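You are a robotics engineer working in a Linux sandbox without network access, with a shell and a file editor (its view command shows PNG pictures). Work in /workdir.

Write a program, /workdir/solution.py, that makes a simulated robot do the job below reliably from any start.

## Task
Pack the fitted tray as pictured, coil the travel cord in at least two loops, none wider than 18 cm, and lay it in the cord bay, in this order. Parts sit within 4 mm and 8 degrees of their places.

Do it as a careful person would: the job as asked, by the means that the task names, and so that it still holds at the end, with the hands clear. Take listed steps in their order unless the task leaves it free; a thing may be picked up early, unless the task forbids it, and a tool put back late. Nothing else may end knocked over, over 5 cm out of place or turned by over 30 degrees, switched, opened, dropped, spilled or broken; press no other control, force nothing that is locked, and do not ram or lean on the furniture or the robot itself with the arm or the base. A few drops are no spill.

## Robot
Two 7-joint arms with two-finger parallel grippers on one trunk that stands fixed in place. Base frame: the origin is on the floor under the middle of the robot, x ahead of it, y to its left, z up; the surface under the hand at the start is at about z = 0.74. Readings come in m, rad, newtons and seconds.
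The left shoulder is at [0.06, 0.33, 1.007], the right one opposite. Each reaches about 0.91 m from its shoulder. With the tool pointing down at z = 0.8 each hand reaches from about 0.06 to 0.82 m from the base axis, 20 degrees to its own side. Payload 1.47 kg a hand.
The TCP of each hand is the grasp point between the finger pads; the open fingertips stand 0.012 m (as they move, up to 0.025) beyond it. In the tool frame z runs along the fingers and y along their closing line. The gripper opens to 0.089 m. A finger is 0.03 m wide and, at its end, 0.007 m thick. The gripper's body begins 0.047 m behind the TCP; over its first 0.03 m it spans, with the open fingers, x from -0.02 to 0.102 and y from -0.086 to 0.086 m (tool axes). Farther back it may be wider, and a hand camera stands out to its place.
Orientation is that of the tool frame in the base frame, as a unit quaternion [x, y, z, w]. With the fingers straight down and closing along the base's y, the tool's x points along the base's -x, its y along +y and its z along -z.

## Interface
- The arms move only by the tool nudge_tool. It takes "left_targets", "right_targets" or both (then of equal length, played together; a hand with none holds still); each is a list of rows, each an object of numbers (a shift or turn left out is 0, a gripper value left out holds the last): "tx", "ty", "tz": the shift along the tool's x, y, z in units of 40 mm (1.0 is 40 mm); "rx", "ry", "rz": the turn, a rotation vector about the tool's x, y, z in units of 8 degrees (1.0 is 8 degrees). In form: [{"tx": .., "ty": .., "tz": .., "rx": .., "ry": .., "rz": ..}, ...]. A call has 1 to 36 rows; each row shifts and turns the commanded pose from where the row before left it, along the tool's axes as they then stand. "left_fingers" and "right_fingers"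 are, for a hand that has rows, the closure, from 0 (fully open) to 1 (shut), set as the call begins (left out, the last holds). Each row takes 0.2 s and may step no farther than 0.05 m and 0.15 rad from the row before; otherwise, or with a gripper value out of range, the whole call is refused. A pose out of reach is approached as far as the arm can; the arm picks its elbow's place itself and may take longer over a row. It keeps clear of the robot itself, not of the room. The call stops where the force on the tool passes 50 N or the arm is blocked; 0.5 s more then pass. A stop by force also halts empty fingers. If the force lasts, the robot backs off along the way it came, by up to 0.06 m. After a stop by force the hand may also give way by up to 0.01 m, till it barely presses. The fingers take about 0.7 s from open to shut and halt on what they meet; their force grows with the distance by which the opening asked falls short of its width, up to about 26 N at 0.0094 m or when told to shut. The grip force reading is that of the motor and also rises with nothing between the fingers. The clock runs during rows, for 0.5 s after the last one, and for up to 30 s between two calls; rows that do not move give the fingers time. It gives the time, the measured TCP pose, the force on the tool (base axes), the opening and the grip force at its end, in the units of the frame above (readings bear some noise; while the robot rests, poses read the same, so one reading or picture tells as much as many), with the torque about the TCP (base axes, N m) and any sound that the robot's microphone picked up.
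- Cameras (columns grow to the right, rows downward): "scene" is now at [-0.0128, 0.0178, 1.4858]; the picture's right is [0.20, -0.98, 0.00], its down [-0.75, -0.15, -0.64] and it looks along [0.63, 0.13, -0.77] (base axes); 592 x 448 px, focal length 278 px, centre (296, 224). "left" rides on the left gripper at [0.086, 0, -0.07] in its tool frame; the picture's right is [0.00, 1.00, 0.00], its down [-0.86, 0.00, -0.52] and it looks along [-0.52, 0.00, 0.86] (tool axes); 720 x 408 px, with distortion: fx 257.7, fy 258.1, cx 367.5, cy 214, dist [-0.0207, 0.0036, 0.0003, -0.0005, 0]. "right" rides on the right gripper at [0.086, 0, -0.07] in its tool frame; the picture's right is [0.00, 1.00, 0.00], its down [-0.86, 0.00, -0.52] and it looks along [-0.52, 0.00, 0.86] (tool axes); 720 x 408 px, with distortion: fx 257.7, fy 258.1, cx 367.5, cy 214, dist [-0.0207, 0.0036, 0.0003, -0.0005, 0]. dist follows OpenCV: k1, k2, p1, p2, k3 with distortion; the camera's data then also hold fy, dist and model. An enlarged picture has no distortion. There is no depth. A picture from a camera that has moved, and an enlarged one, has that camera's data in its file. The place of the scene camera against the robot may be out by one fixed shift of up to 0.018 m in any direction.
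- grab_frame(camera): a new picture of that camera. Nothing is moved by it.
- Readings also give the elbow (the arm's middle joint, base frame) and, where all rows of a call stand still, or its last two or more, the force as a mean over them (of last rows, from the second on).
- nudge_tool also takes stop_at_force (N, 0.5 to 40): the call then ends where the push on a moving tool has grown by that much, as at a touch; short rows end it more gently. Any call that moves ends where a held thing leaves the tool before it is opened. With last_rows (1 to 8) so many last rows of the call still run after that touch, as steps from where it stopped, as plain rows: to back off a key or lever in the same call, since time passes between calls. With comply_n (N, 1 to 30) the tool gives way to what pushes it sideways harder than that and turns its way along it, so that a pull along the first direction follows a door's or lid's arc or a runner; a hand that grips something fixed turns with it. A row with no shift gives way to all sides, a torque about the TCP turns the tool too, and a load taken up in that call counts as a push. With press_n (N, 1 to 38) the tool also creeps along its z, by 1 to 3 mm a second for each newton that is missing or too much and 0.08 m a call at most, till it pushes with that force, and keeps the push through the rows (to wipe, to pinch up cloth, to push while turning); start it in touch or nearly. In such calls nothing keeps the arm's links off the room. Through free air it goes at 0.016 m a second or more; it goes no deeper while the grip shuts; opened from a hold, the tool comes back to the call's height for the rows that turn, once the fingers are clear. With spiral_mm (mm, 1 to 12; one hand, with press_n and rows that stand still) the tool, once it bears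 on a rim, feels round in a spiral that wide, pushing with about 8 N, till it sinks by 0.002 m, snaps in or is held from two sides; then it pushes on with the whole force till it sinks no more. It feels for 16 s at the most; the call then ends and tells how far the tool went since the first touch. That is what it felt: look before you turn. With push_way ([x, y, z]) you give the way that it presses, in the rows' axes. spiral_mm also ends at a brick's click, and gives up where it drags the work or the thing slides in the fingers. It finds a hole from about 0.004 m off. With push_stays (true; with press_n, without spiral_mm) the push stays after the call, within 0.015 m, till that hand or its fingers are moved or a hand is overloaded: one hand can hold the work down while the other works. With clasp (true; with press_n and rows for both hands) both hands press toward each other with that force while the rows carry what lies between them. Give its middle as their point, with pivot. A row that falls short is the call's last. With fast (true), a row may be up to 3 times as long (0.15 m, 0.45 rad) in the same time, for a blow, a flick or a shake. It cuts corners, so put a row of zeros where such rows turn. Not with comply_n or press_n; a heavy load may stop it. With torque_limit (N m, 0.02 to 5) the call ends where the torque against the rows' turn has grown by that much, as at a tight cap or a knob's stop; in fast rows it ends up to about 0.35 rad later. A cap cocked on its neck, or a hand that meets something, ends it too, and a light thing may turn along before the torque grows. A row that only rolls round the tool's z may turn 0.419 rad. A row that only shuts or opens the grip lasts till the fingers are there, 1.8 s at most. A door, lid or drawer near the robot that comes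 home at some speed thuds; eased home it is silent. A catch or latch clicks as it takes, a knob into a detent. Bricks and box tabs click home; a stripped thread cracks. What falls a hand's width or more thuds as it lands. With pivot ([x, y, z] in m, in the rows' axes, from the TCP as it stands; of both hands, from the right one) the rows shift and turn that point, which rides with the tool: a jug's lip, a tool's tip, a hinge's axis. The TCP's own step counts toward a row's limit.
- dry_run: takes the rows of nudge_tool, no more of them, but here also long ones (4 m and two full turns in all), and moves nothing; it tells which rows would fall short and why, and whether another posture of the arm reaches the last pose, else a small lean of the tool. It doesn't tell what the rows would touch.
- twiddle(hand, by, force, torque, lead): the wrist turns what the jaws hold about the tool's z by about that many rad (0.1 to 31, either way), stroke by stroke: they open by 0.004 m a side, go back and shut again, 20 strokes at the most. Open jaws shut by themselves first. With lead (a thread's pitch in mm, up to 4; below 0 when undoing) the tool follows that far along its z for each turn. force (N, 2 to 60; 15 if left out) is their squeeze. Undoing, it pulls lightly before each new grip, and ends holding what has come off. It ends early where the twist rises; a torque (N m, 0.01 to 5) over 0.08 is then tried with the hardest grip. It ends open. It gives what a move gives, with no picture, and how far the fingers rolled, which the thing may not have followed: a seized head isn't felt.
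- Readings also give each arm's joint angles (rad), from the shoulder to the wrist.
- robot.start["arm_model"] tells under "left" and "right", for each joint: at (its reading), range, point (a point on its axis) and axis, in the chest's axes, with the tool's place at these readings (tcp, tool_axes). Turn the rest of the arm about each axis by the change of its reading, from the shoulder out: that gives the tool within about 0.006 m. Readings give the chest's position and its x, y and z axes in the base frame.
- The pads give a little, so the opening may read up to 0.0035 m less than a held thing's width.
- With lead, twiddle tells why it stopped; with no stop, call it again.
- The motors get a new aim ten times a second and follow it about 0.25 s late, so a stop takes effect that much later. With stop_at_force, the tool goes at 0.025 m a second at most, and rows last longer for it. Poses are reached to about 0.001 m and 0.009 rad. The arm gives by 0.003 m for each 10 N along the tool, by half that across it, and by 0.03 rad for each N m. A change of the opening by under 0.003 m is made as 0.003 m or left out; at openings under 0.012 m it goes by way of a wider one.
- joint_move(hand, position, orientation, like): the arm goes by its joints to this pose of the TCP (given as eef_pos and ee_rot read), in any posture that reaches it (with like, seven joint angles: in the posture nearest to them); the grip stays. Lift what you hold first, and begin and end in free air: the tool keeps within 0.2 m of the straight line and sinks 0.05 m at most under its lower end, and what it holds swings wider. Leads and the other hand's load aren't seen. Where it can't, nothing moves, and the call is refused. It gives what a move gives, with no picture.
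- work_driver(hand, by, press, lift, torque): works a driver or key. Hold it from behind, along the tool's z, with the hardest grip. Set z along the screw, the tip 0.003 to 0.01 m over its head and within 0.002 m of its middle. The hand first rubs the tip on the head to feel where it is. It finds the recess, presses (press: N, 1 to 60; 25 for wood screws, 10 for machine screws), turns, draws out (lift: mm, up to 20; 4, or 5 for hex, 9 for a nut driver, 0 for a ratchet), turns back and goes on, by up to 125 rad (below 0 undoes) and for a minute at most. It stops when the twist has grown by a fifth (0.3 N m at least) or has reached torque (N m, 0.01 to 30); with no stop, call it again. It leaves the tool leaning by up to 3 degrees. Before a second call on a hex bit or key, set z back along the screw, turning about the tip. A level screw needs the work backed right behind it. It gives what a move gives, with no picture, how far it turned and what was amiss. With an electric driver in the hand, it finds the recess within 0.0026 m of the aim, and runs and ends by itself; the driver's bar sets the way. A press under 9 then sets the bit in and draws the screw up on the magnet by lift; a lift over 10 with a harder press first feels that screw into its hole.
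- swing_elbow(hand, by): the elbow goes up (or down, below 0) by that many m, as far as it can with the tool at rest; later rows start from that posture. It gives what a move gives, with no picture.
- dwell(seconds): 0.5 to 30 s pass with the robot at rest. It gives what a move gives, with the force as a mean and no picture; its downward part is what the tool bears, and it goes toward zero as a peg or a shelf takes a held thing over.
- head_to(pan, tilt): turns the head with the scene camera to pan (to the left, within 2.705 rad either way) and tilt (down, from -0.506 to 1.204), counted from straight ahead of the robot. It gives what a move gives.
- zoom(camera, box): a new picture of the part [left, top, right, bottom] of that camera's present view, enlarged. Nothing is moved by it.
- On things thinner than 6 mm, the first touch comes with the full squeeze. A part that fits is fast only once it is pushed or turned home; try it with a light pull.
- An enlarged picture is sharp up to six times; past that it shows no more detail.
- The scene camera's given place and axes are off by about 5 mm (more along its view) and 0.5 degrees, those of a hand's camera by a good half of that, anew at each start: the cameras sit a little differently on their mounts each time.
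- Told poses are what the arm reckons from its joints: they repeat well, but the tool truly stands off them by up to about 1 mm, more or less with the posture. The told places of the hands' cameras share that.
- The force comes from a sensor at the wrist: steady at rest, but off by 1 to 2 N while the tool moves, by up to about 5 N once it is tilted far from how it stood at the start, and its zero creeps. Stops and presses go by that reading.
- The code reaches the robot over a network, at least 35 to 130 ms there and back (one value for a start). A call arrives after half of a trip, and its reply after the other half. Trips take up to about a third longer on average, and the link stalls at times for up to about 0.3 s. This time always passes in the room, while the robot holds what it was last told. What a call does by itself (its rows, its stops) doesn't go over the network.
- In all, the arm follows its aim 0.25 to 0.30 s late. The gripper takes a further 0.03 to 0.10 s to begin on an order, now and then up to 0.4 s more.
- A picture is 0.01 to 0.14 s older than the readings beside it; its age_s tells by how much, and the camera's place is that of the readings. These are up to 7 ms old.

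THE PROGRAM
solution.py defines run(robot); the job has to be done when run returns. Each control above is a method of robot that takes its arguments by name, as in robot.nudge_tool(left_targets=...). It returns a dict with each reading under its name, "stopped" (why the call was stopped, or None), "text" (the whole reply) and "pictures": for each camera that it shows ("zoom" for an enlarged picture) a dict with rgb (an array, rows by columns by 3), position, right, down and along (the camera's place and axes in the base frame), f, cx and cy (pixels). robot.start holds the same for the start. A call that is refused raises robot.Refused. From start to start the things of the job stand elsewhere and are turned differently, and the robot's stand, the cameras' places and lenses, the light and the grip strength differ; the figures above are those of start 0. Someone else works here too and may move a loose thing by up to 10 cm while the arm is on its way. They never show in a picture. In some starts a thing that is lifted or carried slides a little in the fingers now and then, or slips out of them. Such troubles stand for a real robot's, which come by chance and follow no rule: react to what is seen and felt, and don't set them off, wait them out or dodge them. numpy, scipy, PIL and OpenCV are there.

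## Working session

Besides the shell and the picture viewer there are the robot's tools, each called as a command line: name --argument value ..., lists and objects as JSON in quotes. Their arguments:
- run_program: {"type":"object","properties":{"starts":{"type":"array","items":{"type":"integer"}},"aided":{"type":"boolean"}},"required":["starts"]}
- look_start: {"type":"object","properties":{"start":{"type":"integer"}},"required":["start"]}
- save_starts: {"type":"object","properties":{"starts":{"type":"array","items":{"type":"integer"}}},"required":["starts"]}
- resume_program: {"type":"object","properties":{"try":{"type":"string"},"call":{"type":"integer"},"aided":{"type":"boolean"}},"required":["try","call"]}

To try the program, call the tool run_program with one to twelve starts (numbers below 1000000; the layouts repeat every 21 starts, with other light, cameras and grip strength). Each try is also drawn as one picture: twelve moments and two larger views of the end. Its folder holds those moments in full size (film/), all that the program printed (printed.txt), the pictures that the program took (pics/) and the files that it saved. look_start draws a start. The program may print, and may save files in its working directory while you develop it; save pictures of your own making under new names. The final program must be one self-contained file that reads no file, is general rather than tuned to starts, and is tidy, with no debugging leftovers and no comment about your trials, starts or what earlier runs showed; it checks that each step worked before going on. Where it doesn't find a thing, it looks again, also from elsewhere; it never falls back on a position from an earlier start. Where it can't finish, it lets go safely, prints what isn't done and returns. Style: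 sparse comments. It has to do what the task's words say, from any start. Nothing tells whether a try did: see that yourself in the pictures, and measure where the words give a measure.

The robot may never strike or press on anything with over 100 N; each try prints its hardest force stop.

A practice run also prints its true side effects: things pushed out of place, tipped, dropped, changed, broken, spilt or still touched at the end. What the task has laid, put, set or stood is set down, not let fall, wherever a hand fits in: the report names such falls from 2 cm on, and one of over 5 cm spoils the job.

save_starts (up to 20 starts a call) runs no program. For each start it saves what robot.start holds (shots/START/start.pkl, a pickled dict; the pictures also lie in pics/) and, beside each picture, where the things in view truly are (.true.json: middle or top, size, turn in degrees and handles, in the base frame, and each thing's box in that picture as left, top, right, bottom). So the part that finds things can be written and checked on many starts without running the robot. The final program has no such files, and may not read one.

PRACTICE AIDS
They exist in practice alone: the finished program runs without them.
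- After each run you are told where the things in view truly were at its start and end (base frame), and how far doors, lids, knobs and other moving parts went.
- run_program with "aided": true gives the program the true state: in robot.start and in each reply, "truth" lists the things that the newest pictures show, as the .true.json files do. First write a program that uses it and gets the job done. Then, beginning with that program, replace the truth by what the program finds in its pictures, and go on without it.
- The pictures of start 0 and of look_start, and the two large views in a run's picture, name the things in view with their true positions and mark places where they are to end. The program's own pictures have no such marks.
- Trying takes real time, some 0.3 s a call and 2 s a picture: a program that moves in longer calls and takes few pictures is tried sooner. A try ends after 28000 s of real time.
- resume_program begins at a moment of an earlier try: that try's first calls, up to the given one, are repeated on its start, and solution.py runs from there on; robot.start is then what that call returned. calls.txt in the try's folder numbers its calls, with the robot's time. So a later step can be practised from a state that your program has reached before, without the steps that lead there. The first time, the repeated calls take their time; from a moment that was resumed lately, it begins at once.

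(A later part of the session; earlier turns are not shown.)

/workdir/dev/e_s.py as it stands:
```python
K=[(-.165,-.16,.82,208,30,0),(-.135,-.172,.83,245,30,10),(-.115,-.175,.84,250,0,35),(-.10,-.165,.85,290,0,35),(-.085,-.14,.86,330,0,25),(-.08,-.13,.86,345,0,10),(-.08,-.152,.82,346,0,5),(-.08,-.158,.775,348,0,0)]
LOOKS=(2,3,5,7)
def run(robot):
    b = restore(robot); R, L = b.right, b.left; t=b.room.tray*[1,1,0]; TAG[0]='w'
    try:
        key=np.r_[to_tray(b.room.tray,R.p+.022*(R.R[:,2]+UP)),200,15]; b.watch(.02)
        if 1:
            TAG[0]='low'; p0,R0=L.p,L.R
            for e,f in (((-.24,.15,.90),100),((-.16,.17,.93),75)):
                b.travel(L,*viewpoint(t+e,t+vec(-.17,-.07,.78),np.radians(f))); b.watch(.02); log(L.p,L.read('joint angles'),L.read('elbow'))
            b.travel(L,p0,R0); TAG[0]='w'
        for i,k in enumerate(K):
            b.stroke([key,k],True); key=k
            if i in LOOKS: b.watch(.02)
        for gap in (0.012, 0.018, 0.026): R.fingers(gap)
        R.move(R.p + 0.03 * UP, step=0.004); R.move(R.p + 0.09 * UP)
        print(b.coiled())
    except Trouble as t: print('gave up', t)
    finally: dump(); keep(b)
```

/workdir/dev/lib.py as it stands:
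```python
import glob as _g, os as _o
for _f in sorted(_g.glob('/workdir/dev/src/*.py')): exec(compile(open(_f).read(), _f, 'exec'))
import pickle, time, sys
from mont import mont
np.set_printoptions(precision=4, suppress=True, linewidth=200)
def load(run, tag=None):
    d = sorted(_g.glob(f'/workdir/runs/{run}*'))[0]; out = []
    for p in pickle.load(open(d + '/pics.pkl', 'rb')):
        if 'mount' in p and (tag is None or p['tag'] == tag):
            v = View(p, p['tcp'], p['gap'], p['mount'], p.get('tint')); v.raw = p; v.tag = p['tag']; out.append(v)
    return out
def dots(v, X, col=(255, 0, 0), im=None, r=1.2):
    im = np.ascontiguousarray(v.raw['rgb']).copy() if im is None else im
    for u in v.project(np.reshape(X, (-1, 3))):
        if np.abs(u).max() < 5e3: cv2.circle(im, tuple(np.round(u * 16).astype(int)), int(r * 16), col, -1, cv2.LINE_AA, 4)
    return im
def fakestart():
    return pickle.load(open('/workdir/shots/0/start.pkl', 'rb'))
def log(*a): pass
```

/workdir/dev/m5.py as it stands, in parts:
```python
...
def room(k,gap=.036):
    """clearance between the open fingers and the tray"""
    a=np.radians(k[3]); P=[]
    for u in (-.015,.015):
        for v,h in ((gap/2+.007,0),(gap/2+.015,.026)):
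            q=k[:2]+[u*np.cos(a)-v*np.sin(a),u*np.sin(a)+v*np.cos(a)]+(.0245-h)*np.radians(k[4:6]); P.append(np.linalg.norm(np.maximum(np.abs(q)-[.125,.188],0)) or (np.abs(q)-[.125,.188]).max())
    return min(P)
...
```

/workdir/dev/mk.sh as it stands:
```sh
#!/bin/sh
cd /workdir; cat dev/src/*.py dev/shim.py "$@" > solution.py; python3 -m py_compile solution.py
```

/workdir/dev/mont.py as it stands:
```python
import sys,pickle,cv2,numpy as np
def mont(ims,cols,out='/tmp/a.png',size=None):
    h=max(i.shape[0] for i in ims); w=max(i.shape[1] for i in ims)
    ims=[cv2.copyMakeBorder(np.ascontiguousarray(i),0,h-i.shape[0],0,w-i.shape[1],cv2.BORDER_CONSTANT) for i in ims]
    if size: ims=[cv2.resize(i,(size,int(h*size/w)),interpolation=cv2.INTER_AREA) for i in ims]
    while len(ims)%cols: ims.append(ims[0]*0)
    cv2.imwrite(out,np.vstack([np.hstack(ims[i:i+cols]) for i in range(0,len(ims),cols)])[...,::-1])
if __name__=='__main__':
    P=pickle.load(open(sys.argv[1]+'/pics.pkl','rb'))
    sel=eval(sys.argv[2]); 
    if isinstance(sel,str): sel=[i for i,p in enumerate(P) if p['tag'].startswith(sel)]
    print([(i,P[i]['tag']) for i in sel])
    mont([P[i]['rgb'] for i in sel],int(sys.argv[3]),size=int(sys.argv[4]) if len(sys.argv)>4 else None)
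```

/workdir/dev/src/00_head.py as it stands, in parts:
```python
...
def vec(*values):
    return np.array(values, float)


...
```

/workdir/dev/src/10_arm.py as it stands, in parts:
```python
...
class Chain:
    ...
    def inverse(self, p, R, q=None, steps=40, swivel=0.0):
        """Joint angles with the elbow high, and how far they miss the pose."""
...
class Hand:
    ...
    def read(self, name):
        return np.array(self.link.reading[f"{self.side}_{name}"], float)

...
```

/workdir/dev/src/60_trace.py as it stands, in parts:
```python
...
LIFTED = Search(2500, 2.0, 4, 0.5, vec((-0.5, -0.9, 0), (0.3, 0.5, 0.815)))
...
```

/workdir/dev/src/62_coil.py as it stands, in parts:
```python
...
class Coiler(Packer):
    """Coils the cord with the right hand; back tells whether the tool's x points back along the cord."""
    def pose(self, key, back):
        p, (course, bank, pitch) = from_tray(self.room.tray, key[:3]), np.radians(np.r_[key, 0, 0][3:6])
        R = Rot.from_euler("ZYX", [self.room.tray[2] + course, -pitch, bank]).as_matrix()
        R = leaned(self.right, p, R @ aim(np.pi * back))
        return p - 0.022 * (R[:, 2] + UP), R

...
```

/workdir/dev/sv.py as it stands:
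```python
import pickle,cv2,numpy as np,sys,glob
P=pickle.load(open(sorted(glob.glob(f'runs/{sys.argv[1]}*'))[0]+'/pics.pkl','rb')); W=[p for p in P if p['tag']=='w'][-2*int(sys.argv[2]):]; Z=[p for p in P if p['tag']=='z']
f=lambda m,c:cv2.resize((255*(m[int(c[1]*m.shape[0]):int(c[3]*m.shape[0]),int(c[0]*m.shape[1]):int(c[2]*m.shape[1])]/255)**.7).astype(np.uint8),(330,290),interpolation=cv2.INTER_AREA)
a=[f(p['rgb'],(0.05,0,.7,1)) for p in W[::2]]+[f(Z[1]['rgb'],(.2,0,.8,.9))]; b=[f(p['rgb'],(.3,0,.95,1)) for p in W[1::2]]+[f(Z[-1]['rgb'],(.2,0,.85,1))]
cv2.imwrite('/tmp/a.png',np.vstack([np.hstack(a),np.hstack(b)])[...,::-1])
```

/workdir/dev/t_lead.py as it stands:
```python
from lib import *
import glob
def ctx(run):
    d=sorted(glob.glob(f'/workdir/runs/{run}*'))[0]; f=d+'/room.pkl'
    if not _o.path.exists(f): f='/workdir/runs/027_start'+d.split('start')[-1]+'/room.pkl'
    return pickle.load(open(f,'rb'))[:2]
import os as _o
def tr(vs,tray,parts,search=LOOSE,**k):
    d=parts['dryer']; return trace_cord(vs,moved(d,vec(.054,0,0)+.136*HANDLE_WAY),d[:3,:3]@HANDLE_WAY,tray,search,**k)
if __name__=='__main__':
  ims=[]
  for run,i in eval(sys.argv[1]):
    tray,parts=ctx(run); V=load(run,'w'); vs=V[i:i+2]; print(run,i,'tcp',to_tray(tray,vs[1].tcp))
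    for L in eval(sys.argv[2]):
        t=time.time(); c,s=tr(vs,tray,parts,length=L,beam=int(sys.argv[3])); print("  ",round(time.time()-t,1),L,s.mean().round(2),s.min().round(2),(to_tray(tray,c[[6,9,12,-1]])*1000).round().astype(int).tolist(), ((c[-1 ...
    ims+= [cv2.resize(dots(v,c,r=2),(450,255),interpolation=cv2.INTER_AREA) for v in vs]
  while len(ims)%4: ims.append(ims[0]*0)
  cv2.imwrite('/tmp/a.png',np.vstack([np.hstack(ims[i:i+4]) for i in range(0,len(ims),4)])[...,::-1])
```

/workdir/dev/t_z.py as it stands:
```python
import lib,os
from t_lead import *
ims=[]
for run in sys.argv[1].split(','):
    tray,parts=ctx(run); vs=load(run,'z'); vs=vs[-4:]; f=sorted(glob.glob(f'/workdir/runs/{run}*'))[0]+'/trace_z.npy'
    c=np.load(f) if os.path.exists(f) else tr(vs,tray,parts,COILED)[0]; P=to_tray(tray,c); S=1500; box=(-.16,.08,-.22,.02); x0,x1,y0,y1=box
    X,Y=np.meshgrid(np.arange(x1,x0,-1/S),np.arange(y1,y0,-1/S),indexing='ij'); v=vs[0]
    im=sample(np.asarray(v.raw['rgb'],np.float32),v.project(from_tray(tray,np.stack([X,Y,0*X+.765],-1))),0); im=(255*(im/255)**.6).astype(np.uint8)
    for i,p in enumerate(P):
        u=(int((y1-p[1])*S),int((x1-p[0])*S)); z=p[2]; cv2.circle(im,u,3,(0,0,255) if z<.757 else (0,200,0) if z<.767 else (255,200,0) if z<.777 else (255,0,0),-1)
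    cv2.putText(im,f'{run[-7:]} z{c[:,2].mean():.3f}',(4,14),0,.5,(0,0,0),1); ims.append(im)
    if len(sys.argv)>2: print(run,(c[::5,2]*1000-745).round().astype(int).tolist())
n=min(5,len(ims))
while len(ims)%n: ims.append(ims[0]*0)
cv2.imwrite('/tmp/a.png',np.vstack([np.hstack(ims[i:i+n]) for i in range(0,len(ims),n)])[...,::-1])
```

View /tmp/b.png

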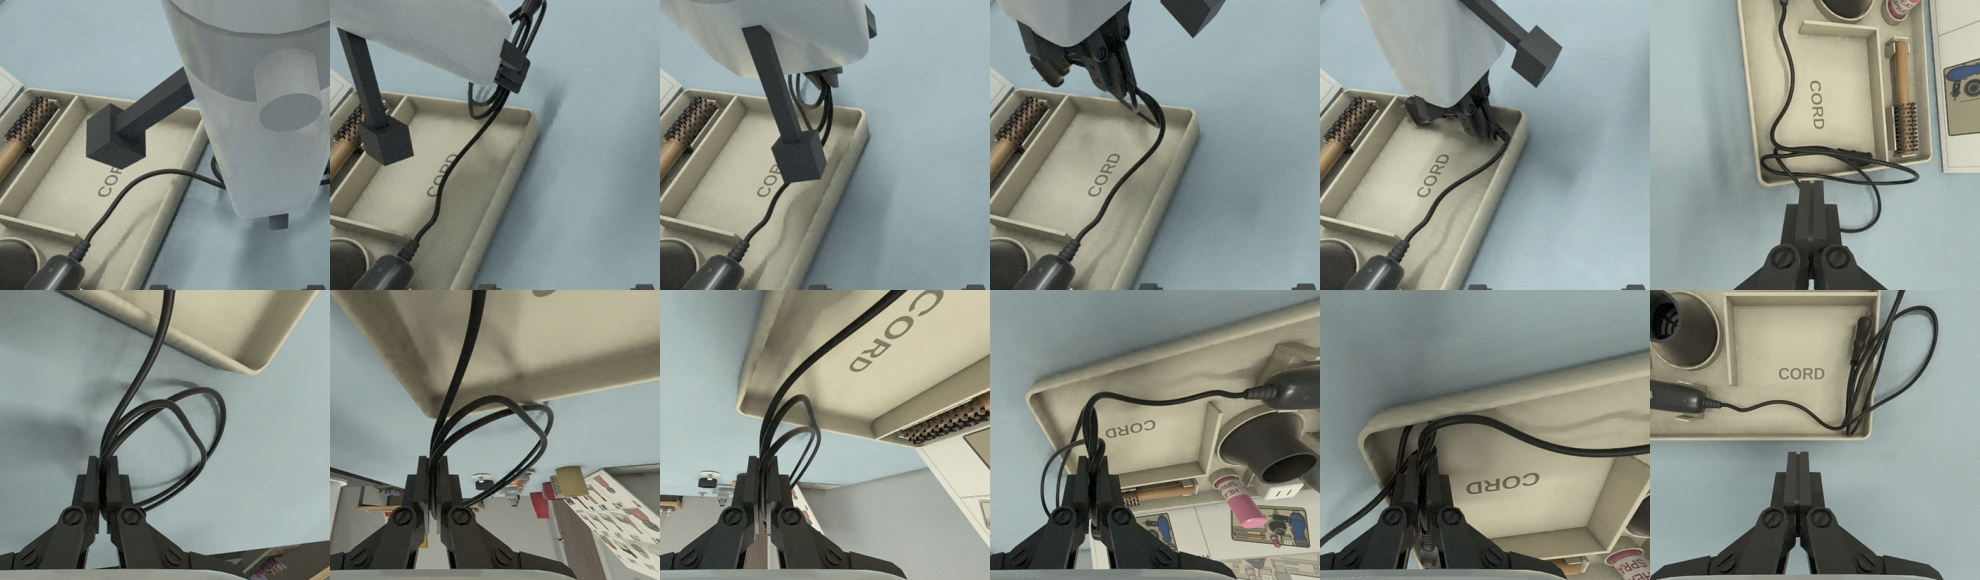

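View /tmp/a.png

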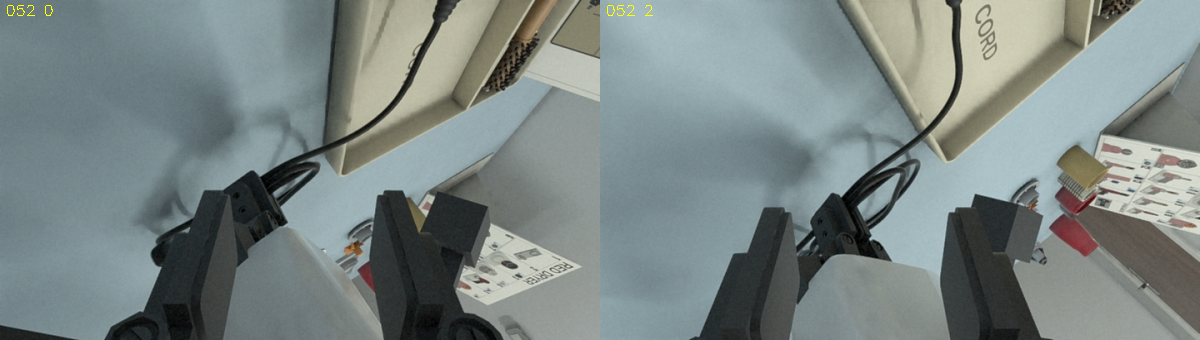

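```bash
cd /workdir; python3 - <<'E'
s=open('dev/e_s.py').read().split('\n')
s[0]="K=[(-.20,-.09,.84,205,15,15),(-.175,-.095,.89,215,10,35),(-.14,-.105,.92,240,5,45),(-.10,-.115,.92,280,5,45),(-.085,-.115,.915,320,5,40),(-.08,-.115,.90,345,5,30),(-.08,-.12,.86,348,5,15),(-.08,-.15,.82,348,0,5),(-.08,-.158,.777,348)]"
s[1]="LOOKS=(2,4,6,7,8)"
open('dev/e_s.py','w').write('\n'.join(s).replace('if 1:','if 0:'))
E
sh dev/mk.sh dev/ctx_051_start22.py dev/e_s.py
```

```text
(no output)
```

resume_program --try "051_start22" --call 367 --aided true

```text
start 22: the program ran to its end; ended at 722 s after 36 calls; force stops 0; side effects: none; picture: runs/053_start22/film.png
truly, at the start (base frame, m): blue travel dryer middle [0.731, 0.453, 0.761], turned -92.0 degrees; diffuser bowl middle [0.622, -0.186, 0.768], turned -131.0 degrees; styling nozzle middle [0.857, -0.168, 0.767], turned 81.0 degrees; plug adapter middle [0.474, -0.304, 0.76], turned -165.0 degrees; heat spray middle [0.68, -0.355, 0.775], turned -170.0 degrees; round brush middle [0.755, -0.218, 0.755], turned -90.0 degrees; heat spray cap middle [0.633, -0.273, 0.752], turned 91.0 degrees; travel cord middle [0.511, 0.258, 0.743]; cord bay top [0.586, 0.012, 0.745], turned -90.0 degrees; fitted tray middle [0.625, 0.11, 0.762], turned -90.0 degrees; filter cap middle [0.5, -0.53, 0.752], turned -90.0 degrees; lint filter middle [0.5, -0.44, 0.749], turned -90.0 degrees; outlet grille middle [0.495, -0.85, 0.749], turned -90.0 degrees; fan rotor middle [0.6, -0.53, 0.753], turned -90.0 degrees; travel dryer plug middle [0.465, -0.223, 0.748], turned -180.0 degrees; fan motor middle [0.59, -0.85, 0.771], turned -90.0 degrees
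truly, at the end (base frame, m): blue travel dryer middle [0.592, 0.192, 0.781], turned -88.0 degrees; diffuser bowl middle [0.631, 0.153, 0.773], turned -127.0 degrees; styling nozzle middle [0.711, 0.256, 0.772], turned 91.0 degrees; plug adapter middle [0.711, 0.19, 0.765], turned -90.0 degrees; heat spray middle [0.711, 0.134, 0.78], turned -126.0 degrees; round brush middle [0.708, 0.008, 0.761], turned -90.0 degrees; heat spray cap middle [0.711, 0.134, 0.807], turned 121.0 degrees; travel cord middle [0.559, 0.005, 0.761]; cord bay top [0.583, 0.006, 0.745], turned -90.0 degrees; travel dryer plug middle [0.618, -0.043, 0.76], turned -80.0 degrees; fitted tray middle [0.621, 0.105, 0.762], turned -90.0 degrees; packing leaflet middle [0.882, 0.104, 0.873], turned -88.0 degrees
True
```

```bash
cd /workdir; cut -c1-150 runs/053_start22/log.txt | tail -7; python3 dev/sv.py 053 5
```

```text
stroke None [ -0.1  -0.1   0.9 280. ] [-40.9  11.   -9.7] 46.3 [ 0.8  1.2  0.2  0.4 -0.4  2.2 -0.2] 0.0043 #4
stroke None [ -0.1  -0.1   0.9 320. ] [-0.6998 -0.4677 -0.2888] 0.4 [ 0.5  0.4  0.3  1.9 -1.   1.1 -1. ] 0.0043 #4
stroke None [ -0.1  -0.1   0.9 345. ] [0.8 0.  1. ] 0.5 [ 0.3  0.2  0.4  2.1 -0.9  0.6 -1.6] 0.0043 #6
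stroke None [ -0.1  -0.1   0.9 348. ] [-0.4 -0.4 -1.3] 0.2 [ 0.2  0.4  0.5  2.  -0.5  0.6 -2. ] 0.0043 #6
stroke None [ -0.1  -0.2   0.8 348. ] [ 0.3507  0.5556 -0.9163] 0.3 [ 0.1  0.5  0.5  1.9 -0.4  0.8 -2.1] 0.0043 #8
stroke None [ -0.1  -0.2   0.8 348. ] [ 0.2 -0.2  1.3] 0.4 [ 0.1  0.6  0.5  1.9 -0.4  0.8 -2.1] 0.0043 #10
coiled? 0.91 0.52 turns 2.28 [0.1509 0.1443] z 0.761 0.778 [-0.0406 -0.1648  0.7534] #16
```

View /tmp/a.png

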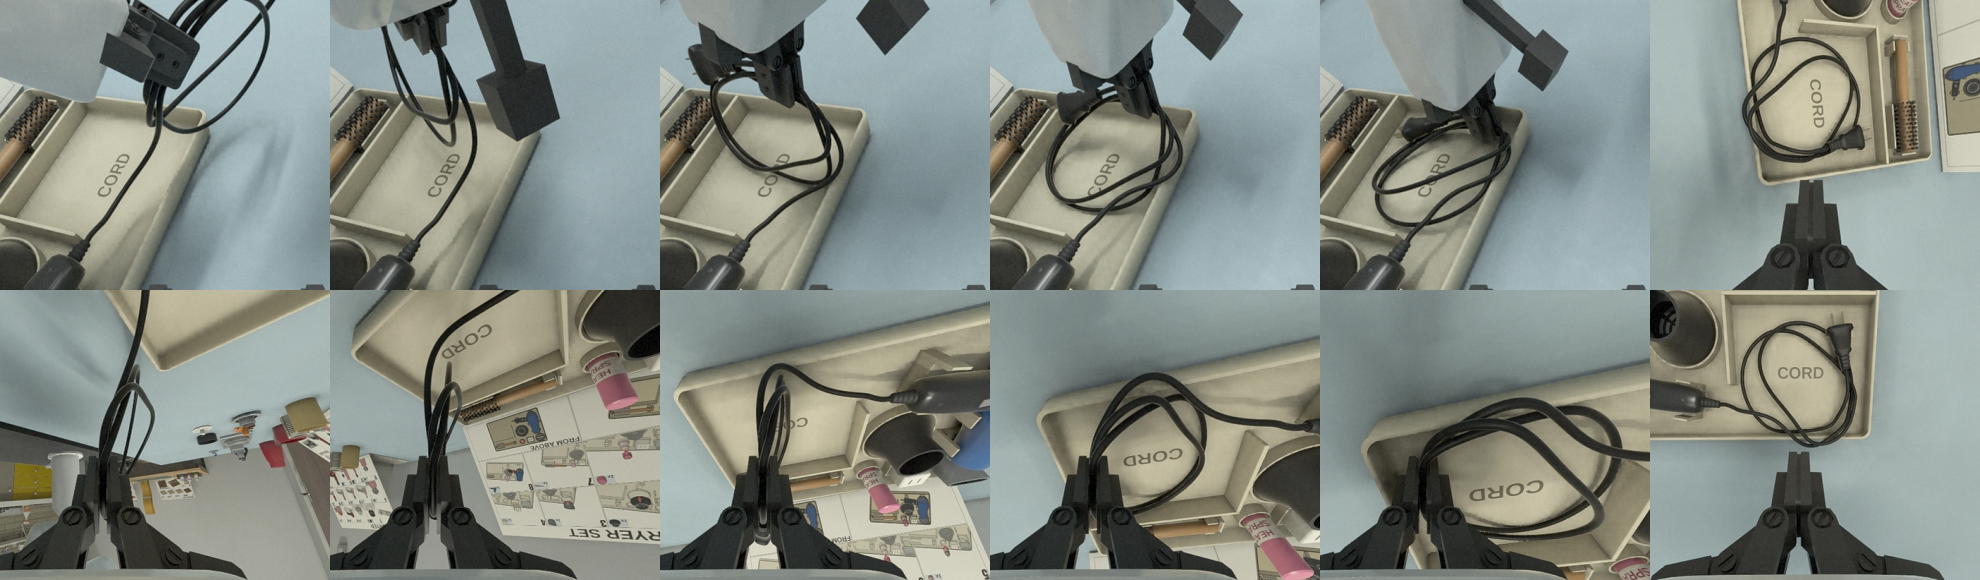

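```bash
cd /workdir; cat > dev/t_keys.py <<'E'
from lib import *
class Rb: start=fakestart()
b=Coiler(Rb); K=eval(sys.argv[1]); back=eval(sys.argv[2]) if len(sys.argv)>2 else True
for tray in ((.625,.11),(.625,.06),(.675,.06),(.675,.11)):
    b.room.tray=vec(*tray,0); ks=[np.r_[k,0,0][:6] for k in K]; q=None; out=[]
    for a,c in zip([ks[0]]+ks,ks):
        worst=0; q4=9
        for k in np.linspace(a,c,5)[1:]:
            p,R=b.pose(k,back); q,m=b.right.chain.inverse(p,R,q,30,.3); worst=max(worst,m[0]); q4=min(q4,q[0,3])
        out.append(f'{worst*1000:.0f}/{q4:.1f}/{np.degrees(np.arccos(-R[2,2]*.99999)):.0f}')
    print(tray,*out,q[0].round(1))
E
python3 dev/t_keys.py "[(-.215,-.08,.80,200,15),(-.20,-.09,.84,205,15,15),(-.175,-.095,.89,215,10,35),(-.14,-.105,.92,240,5,45),(-.10,-.115,.92,280,5,45),(-.085,-.115,.915,320,5,40),(-.08,-.115,.90,345,5,30)]"; python3 dev/t_keys.py "[(-.215,-.08,.80,200,15),(-.205,-.09,.84,205,15,15),(-.18,-.10,.89,215,10,28),(-.15,-.11,.915,240,10,32),(-.125,-.115,.92,280,10,38),(-.09,-.115,.915,320,5,38),(-.075,-.115,.90,337,5,30),(-.073,-.12,.86,337,5,18),(-.075,-.145,.815,337,0,8),(-.077,-.152,.777,337)]"
```

```text
(0.625, 0.11) 0/1.9/15 0/1.6/21 0/0.9/36 22/0.2/45 7/0.4/44 0/1.4/40 0/1.9/30 [ 0.4  0.2  0.3  2.1 -0.8  0.6 -1.6]
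(0.625, 0.06) 0/2.1/15 0/1.8/21 0/1.2/36 0/0.8/45 0/1.0/45 0/1.6/40 0/2.1/30 [ 0.3  0.2  0.3  2.2 -0.8  0.5 -1.6]
(0.675, 0.06) 0/2.0/15 0/1.6/21 0/0.8/36 13/0.3/44 419/-0.0/45 655/-0.0/40 986/-0.0/30 [ 2.2  2.   0.3 -0.  -1.7  2.1 -3. ]
(0.675, 0.11) 0/1.8/15 0/1.4/21 0/0.6/32 0/0.6/32 0/0.9/44 0/1.3/40 0/1.8/30 [ 0.3  0.4  0.3  1.9 -0.8  0.6 -1.7]
(0.625, 0.11) 0/1.9/15 0/1.7/21 0/1.2/30 0/1.2/33 0/1.2/39 0/1.6/38 0/1.9/30 0/2.0/19 0/1.9/8 0/1.8/0 [ 0.3  0.6  0.3  1.8 -0.2  0.8 -2. ]
(0.625, 0.06) 0/2.1/15 0/1.8/21 0/1.5/30 0/1.4/33 0/1.5/39 0/1.8/38 0/2.1/30 0/2.1/19 0/2.0/8 0/1.9/0 [ 0.2  0.5  0.3  1.9 -0.2  0.7 -2.1]
(0.675, 0.06) 0/2.0/15 0/1.7/21 0/1.2/30 0/1.1/33 0/1.2/39 0/1.7/38 0/1.9/30 0/1.9/19 0/1.8/8 0/1.7/0 [ 0.2  0.7  0.3  1.7 -0.3  0.8 -2.2]
(0.675, 0.11) 0/1.8/15 0/1.5/21 0/1.0/29 0/1.0/29 0/1.2/39 0/1.5/38 0/1.8/30 0/1.8/19 0/1.7/8 0/1.6/0 [ 0.2  0.7  0.3  1.6 -0.3  0.9 -2.1]
```

```bash
cd /workdir; python3 - <<'E'
s=open('dev/e_s.py').read().split('\n')
s[0]="K=[(-.205,-.09,.84,205,15,15),(-.18,-.10,.89,215,10,28),(-.15,-.11,.915,240,10,32),(-.125,-.115,.92,280,10,38),(-.09,-.115,.915,320,5,38),(-.075,-.115,.90,337,5,30),(-.073,-.12,.86,337,5,18),(-.075,-.145,.815,337,0,8),(-.077,-.152,.777,337)]"
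s[1]="LOOKS=(2,3,5,7,8)"
open('dev/e_s.py','w').write('\n'.join(s))
E
sh dev/mk.sh dev/ctx_051_start22.py dev/e_s.py
```

```text
(no output)
```

resume_program --try "051_start22" --call 367 --aided true

```text
start 22: the program ran to its end; ended at 720 s after 36 calls; force stops 0; side effects: none; picture: runs/054_start22/film.png
truly, at the start (base frame, m): blue travel dryer middle [0.731, 0.453, 0.761], turned -92.0 degrees; diffuser bowl middle [0.622, -0.186, 0.768], turned -131.0 degrees; styling nozzle middle [0.857, -0.168, 0.767], turned 81.0 degrees; plug adapter middle [0.474, -0.304, 0.76], turned -165.0 degrees; heat spray middle [0.68, -0.355, 0.775], turned -170.0 degrees; round brush middle [0.755, -0.218, 0.755], turned -90.0 degrees; heat spray cap middle [0.633, -0.273, 0.752], turned 91.0 degrees; travel cord middle [0.511, 0.258, 0.743]; cord bay top [0.586, 0.012, 0.745], turned -90.0 degrees; fitted tray middle [0.625, 0.11, 0.762], turned -90.0 degrees; filter cap middle [0.5, -0.53, 0.752], turned -90.0 degrees; lint filter middle [0.5, -0.44, 0.749], turned -90.0 degrees; outlet grille middle [0.495, -0.85, 0.749], turned -90.0 degrees; fan rotor middle [0.6, -0.53, 0.753], turned -90.0 degrees; travel dryer plug middle [0.465, -0.223, 0.748], turned -180.0 degrees; fan motor middle [0.59, -0.85, 0.771], turned -90.0 degrees
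truly, at the end (base frame, m): blue travel dryer middle [0.593, 0.195, 0.781], turned -88.0 degrees; diffuser bowl middle [0.631, 0.156, 0.773], turned -127.0 degrees; styling nozzle middle [0.712, 0.259, 0.772], turned 91.0 degrees; plug adapter middle [0.712, 0.193, 0.765], turned -90.0 degrees; heat spray middle [0.712, 0.137, 0.78], turned -126.0 degrees; round brush middle [0.708, 0.011, 0.761], turned -90.0 degrees; heat spray cap middle [0.712, 0.137, 0.807], turned 121.0 degrees; travel cord middle [0.571, -0.008, 0.76]; cord bay top [0.583, 0.01, 0.745], turned -90.0 degrees; travel dryer plug middle [0.617, -0.052, 0.763], turned -80.0 degrees; fitted tray middle [0.622, 0.108, 0.762], turned -90.0 degrees; packing leaflet middle [0.882, 0.104, 0.873], turned -88.0 degrees
True
```

```bash
cd /workdir; cut -c1-150 runs/054_start22/log.txt | tail -8; python3 dev/t_z.py 053,054 1; cp /tmp/a.png /tmp/b.png; python3 dev/sv.py 054 5; python3 -c "
import cv2,numpy as np; a=cv2.imread('/tmp/a.png'); b=cv2.imread('/tmp/b.png'); b=cv2.resize(b,(580,290)); a[290:,-580:][:]=a[290:,-580:]; cv2.imwrite('/tmp/a.png',np.vstack([a,np.hstack([b,np.zeros((290,a.shape[1]-580,3),np.uint8)])]))"
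```

```text
stroke None [ -0.2  -0.1   0.9 240. ] [ 1.3 -0.3  0. ] 0.2 [ 0.6  0.7  0.4  1.2 -0.5  1.8 -0.1] 0.0043 #2
stroke None [ -0.1  -0.1   0.9 280. ] [-0.3571 -0.334  -0.0729] 0.2 [ 0.6  0.6  0.4  1.6 -0.8  1.5 -0.6] 0.0043 #4
stroke None [ -0.1  -0.1   0.9 320. ] [-0.1544  0.5038 -0.5703] 0.3 [ 0.4  0.4  0.5  1.9 -1.   1.1 -1. ] 0.0043 #6
stroke None [ -0.1  -0.1   0.9 337. ] [ 0.0242 -0.4716  0.5199] 0.5 [ 0.2  0.3  0.5  2.  -0.9  0.7 -1.4] 0.0043 #6
stroke None [ -0.1  -0.1   0.9 337. ] [ 0.4869 -0.3224  0.9564] 0.3 [ 0.1  0.4  0.5  2.  -0.7  0.7 -1.6] 0.0043 #8
stroke None [ -0.1  -0.1   0.8 337. ] [-0.82    0.5675 -0.6859] 0.5 [ 0.1  0.5  0.6  1.9 -0.6  0.8 -1.8] 0.0043 #8
stroke None [ -0.1  -0.2   0.8 337. ] [0.7808 0.3657 0.2   ] 0.5 [-0.   0.7  0.6  1.8 -0.5  0.8 -1.9] 0.0043 #10
coiled? 0.88 0.5 turns 2.23 [0.1532 0.1525] z 0.758 0.772 [-0.0429 -0.1744  0.7505] #16
053 [36, 35, 26, 34, 21, 10, 5, 1, 2, 7, 1, 2, 8, 17, 23, 5, 3, 14, 24, 29, 33, 19, 8]
054 [36, 34, 28, 28, 17, 9, 4, 4, 1, 1, 1, 4, 15, 27, 24, 10, 1, 1, 10, 15, 16, 19, 6]
```

View /tmp/a.png

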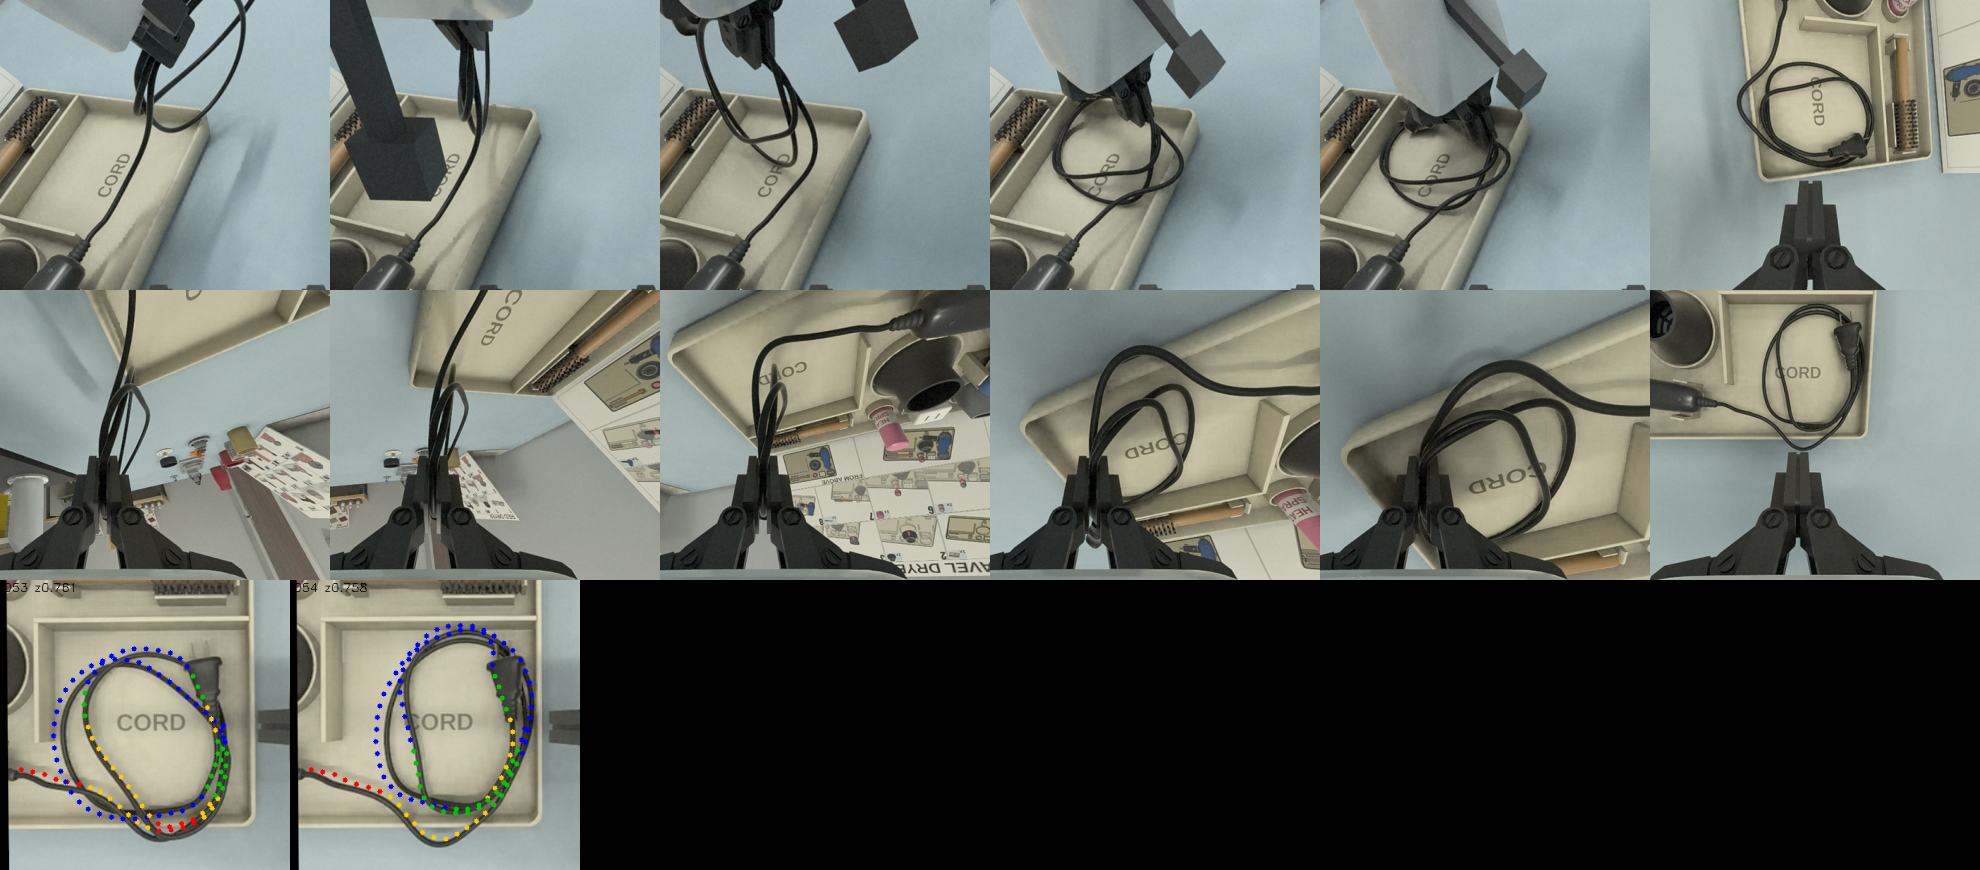

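```bash
cd /workdir; cat > dev/t_held.py <<'E'
import lib
from t_lead import *
tray,parts=ctx('052'); V=load('052','low')
for vs in (V[:2],V[2:4]):
  for beam in (400,1200):
    c,s=tr(vs,tray,parts,LIFTED._replace(beam=beam),length=.22); print(((c[14:]-vs[1].tcp)@vs[1].tool*1000).round().astype(int).tolist(),s[12:].round(1))
for run in ('051_start22','051_start16','051_start15','051_start24','051_start19'):
    tray,parts=ctx(run); V=load(run,'w')
    for i in (2,4):
        vs=V[i:i+2]; c,s=tr(vs,tray,parts,LIFTED,length=.24); X=(c-V[5].tcp)@V[5].tool; print(run,i,(X[16::2]*1000).round().astype(int).tolist(),(c[16::2,2]*1000).round())
E
python3 dev/t_held.py
```

```text
[[155, 78, 77], [150, 86, 79], [142, 92, 80], [133, 96, 81], [123, 99, 82], [113, 100, 82], [103, 101, 83], [93, 100, 82], [83, 99, 82]] [0.6 0.6 0.5 0.5 0.5 0.5 0.5 0.3 0.3 0.3]
[[158, 75, 77], [152, 83, 79], [145, 89, 80], [136, 94, 82], [127, 97, 83], [117, 99, 83], [107, 101, 84], [97, 102, 84], [87, 101, 84]] [0.6 0.6 0.5 0.5 0.5 0.5 0.5 0.4 0.3 0.3]
[[116, 69, 74], [107, 74, 75], [98, 77, 76], [88, 79, 76], [78, 78, 76], [68, 77, 76], [58, 75, 76], [48, 72, 77], [39, 68, 77]] [0.6 0.6 0.4 0.3 0.3 0.3 0.5 0.4 0.5 0.7]
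[[109, 68, 69], [100, 72, 70], [90, 73, 70], [81, 72, 70], [71, 70, 70], [61, 67, 69], [52, 64, 68], [43, 59, 67], [35, 54, 65]] [0.6 0.6 0.3 0.3 0.3 0.5 0.4 0.5 0.7 0.8]
051_start22 2 [[37, 11, 14], [19, 5, 20], [0, 2, 27], [-19, -2, 32], [-38, -6, 37]] [764. 757. 751. 745. 741.]
051_start22 4 [[40, -1, 25], [22, -8, 29], [2, -13, 31], [-17, -18, 33], [-36, -23, 35]] [752. 749. 746. 744. 742.]
051_start16 2 [[38, 11, 16], [19, 6, 20], [0, 2, 24], [-19, -3, 29], [-38, -5, 33]] [760. 756. 752. 747. 743.]
051_start16 4 [[40, 3, 30], [21, -4, 33], [3, -11, 33], [-17, -15, 33], [-37, -16, 33]] [746. 743. 743. 743. 743.]
051_start15 2 [[36, 12, 16], [18, 7, 22], [-1, 2, 28], [-20, -2, 30], [-40, -5, 33]] [760. 754. 748. 746. 744.]
051_start15 4 [[41, 9, 22], [24, -1, 26], [5, -7, 30], [-14, -10, 29], [-34, -11, 27]] [754. 750. 746. 748. 750.]
051_start24 2 [[37, 11, 20], [18, 7, 26], [0, 2, 32], [-20, -3, 34], [-39, -6, 36]] [757. 751. 745. 743. 741.]
051_start24 4 [[40, 12, 27], [22, 4, 33], [4, -2, 36], [-16, -7, 36], [-36, -9, 36]] [749. 744. 741. 741. 741.]
051_start19 2 [[38, 14, 19], [19, 9, 20], [0, 2, 18], [-19, -3, 16], [-39, -6, 13]] [758. 757. 759. 761. 764.]
051_start19 4 [[35, 2, 21], [18, -8, 23], [-1, -15, 25], [-20, -18, 28], [-40, -21, 30]] [756. 754. 752. 749. 747.]
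```

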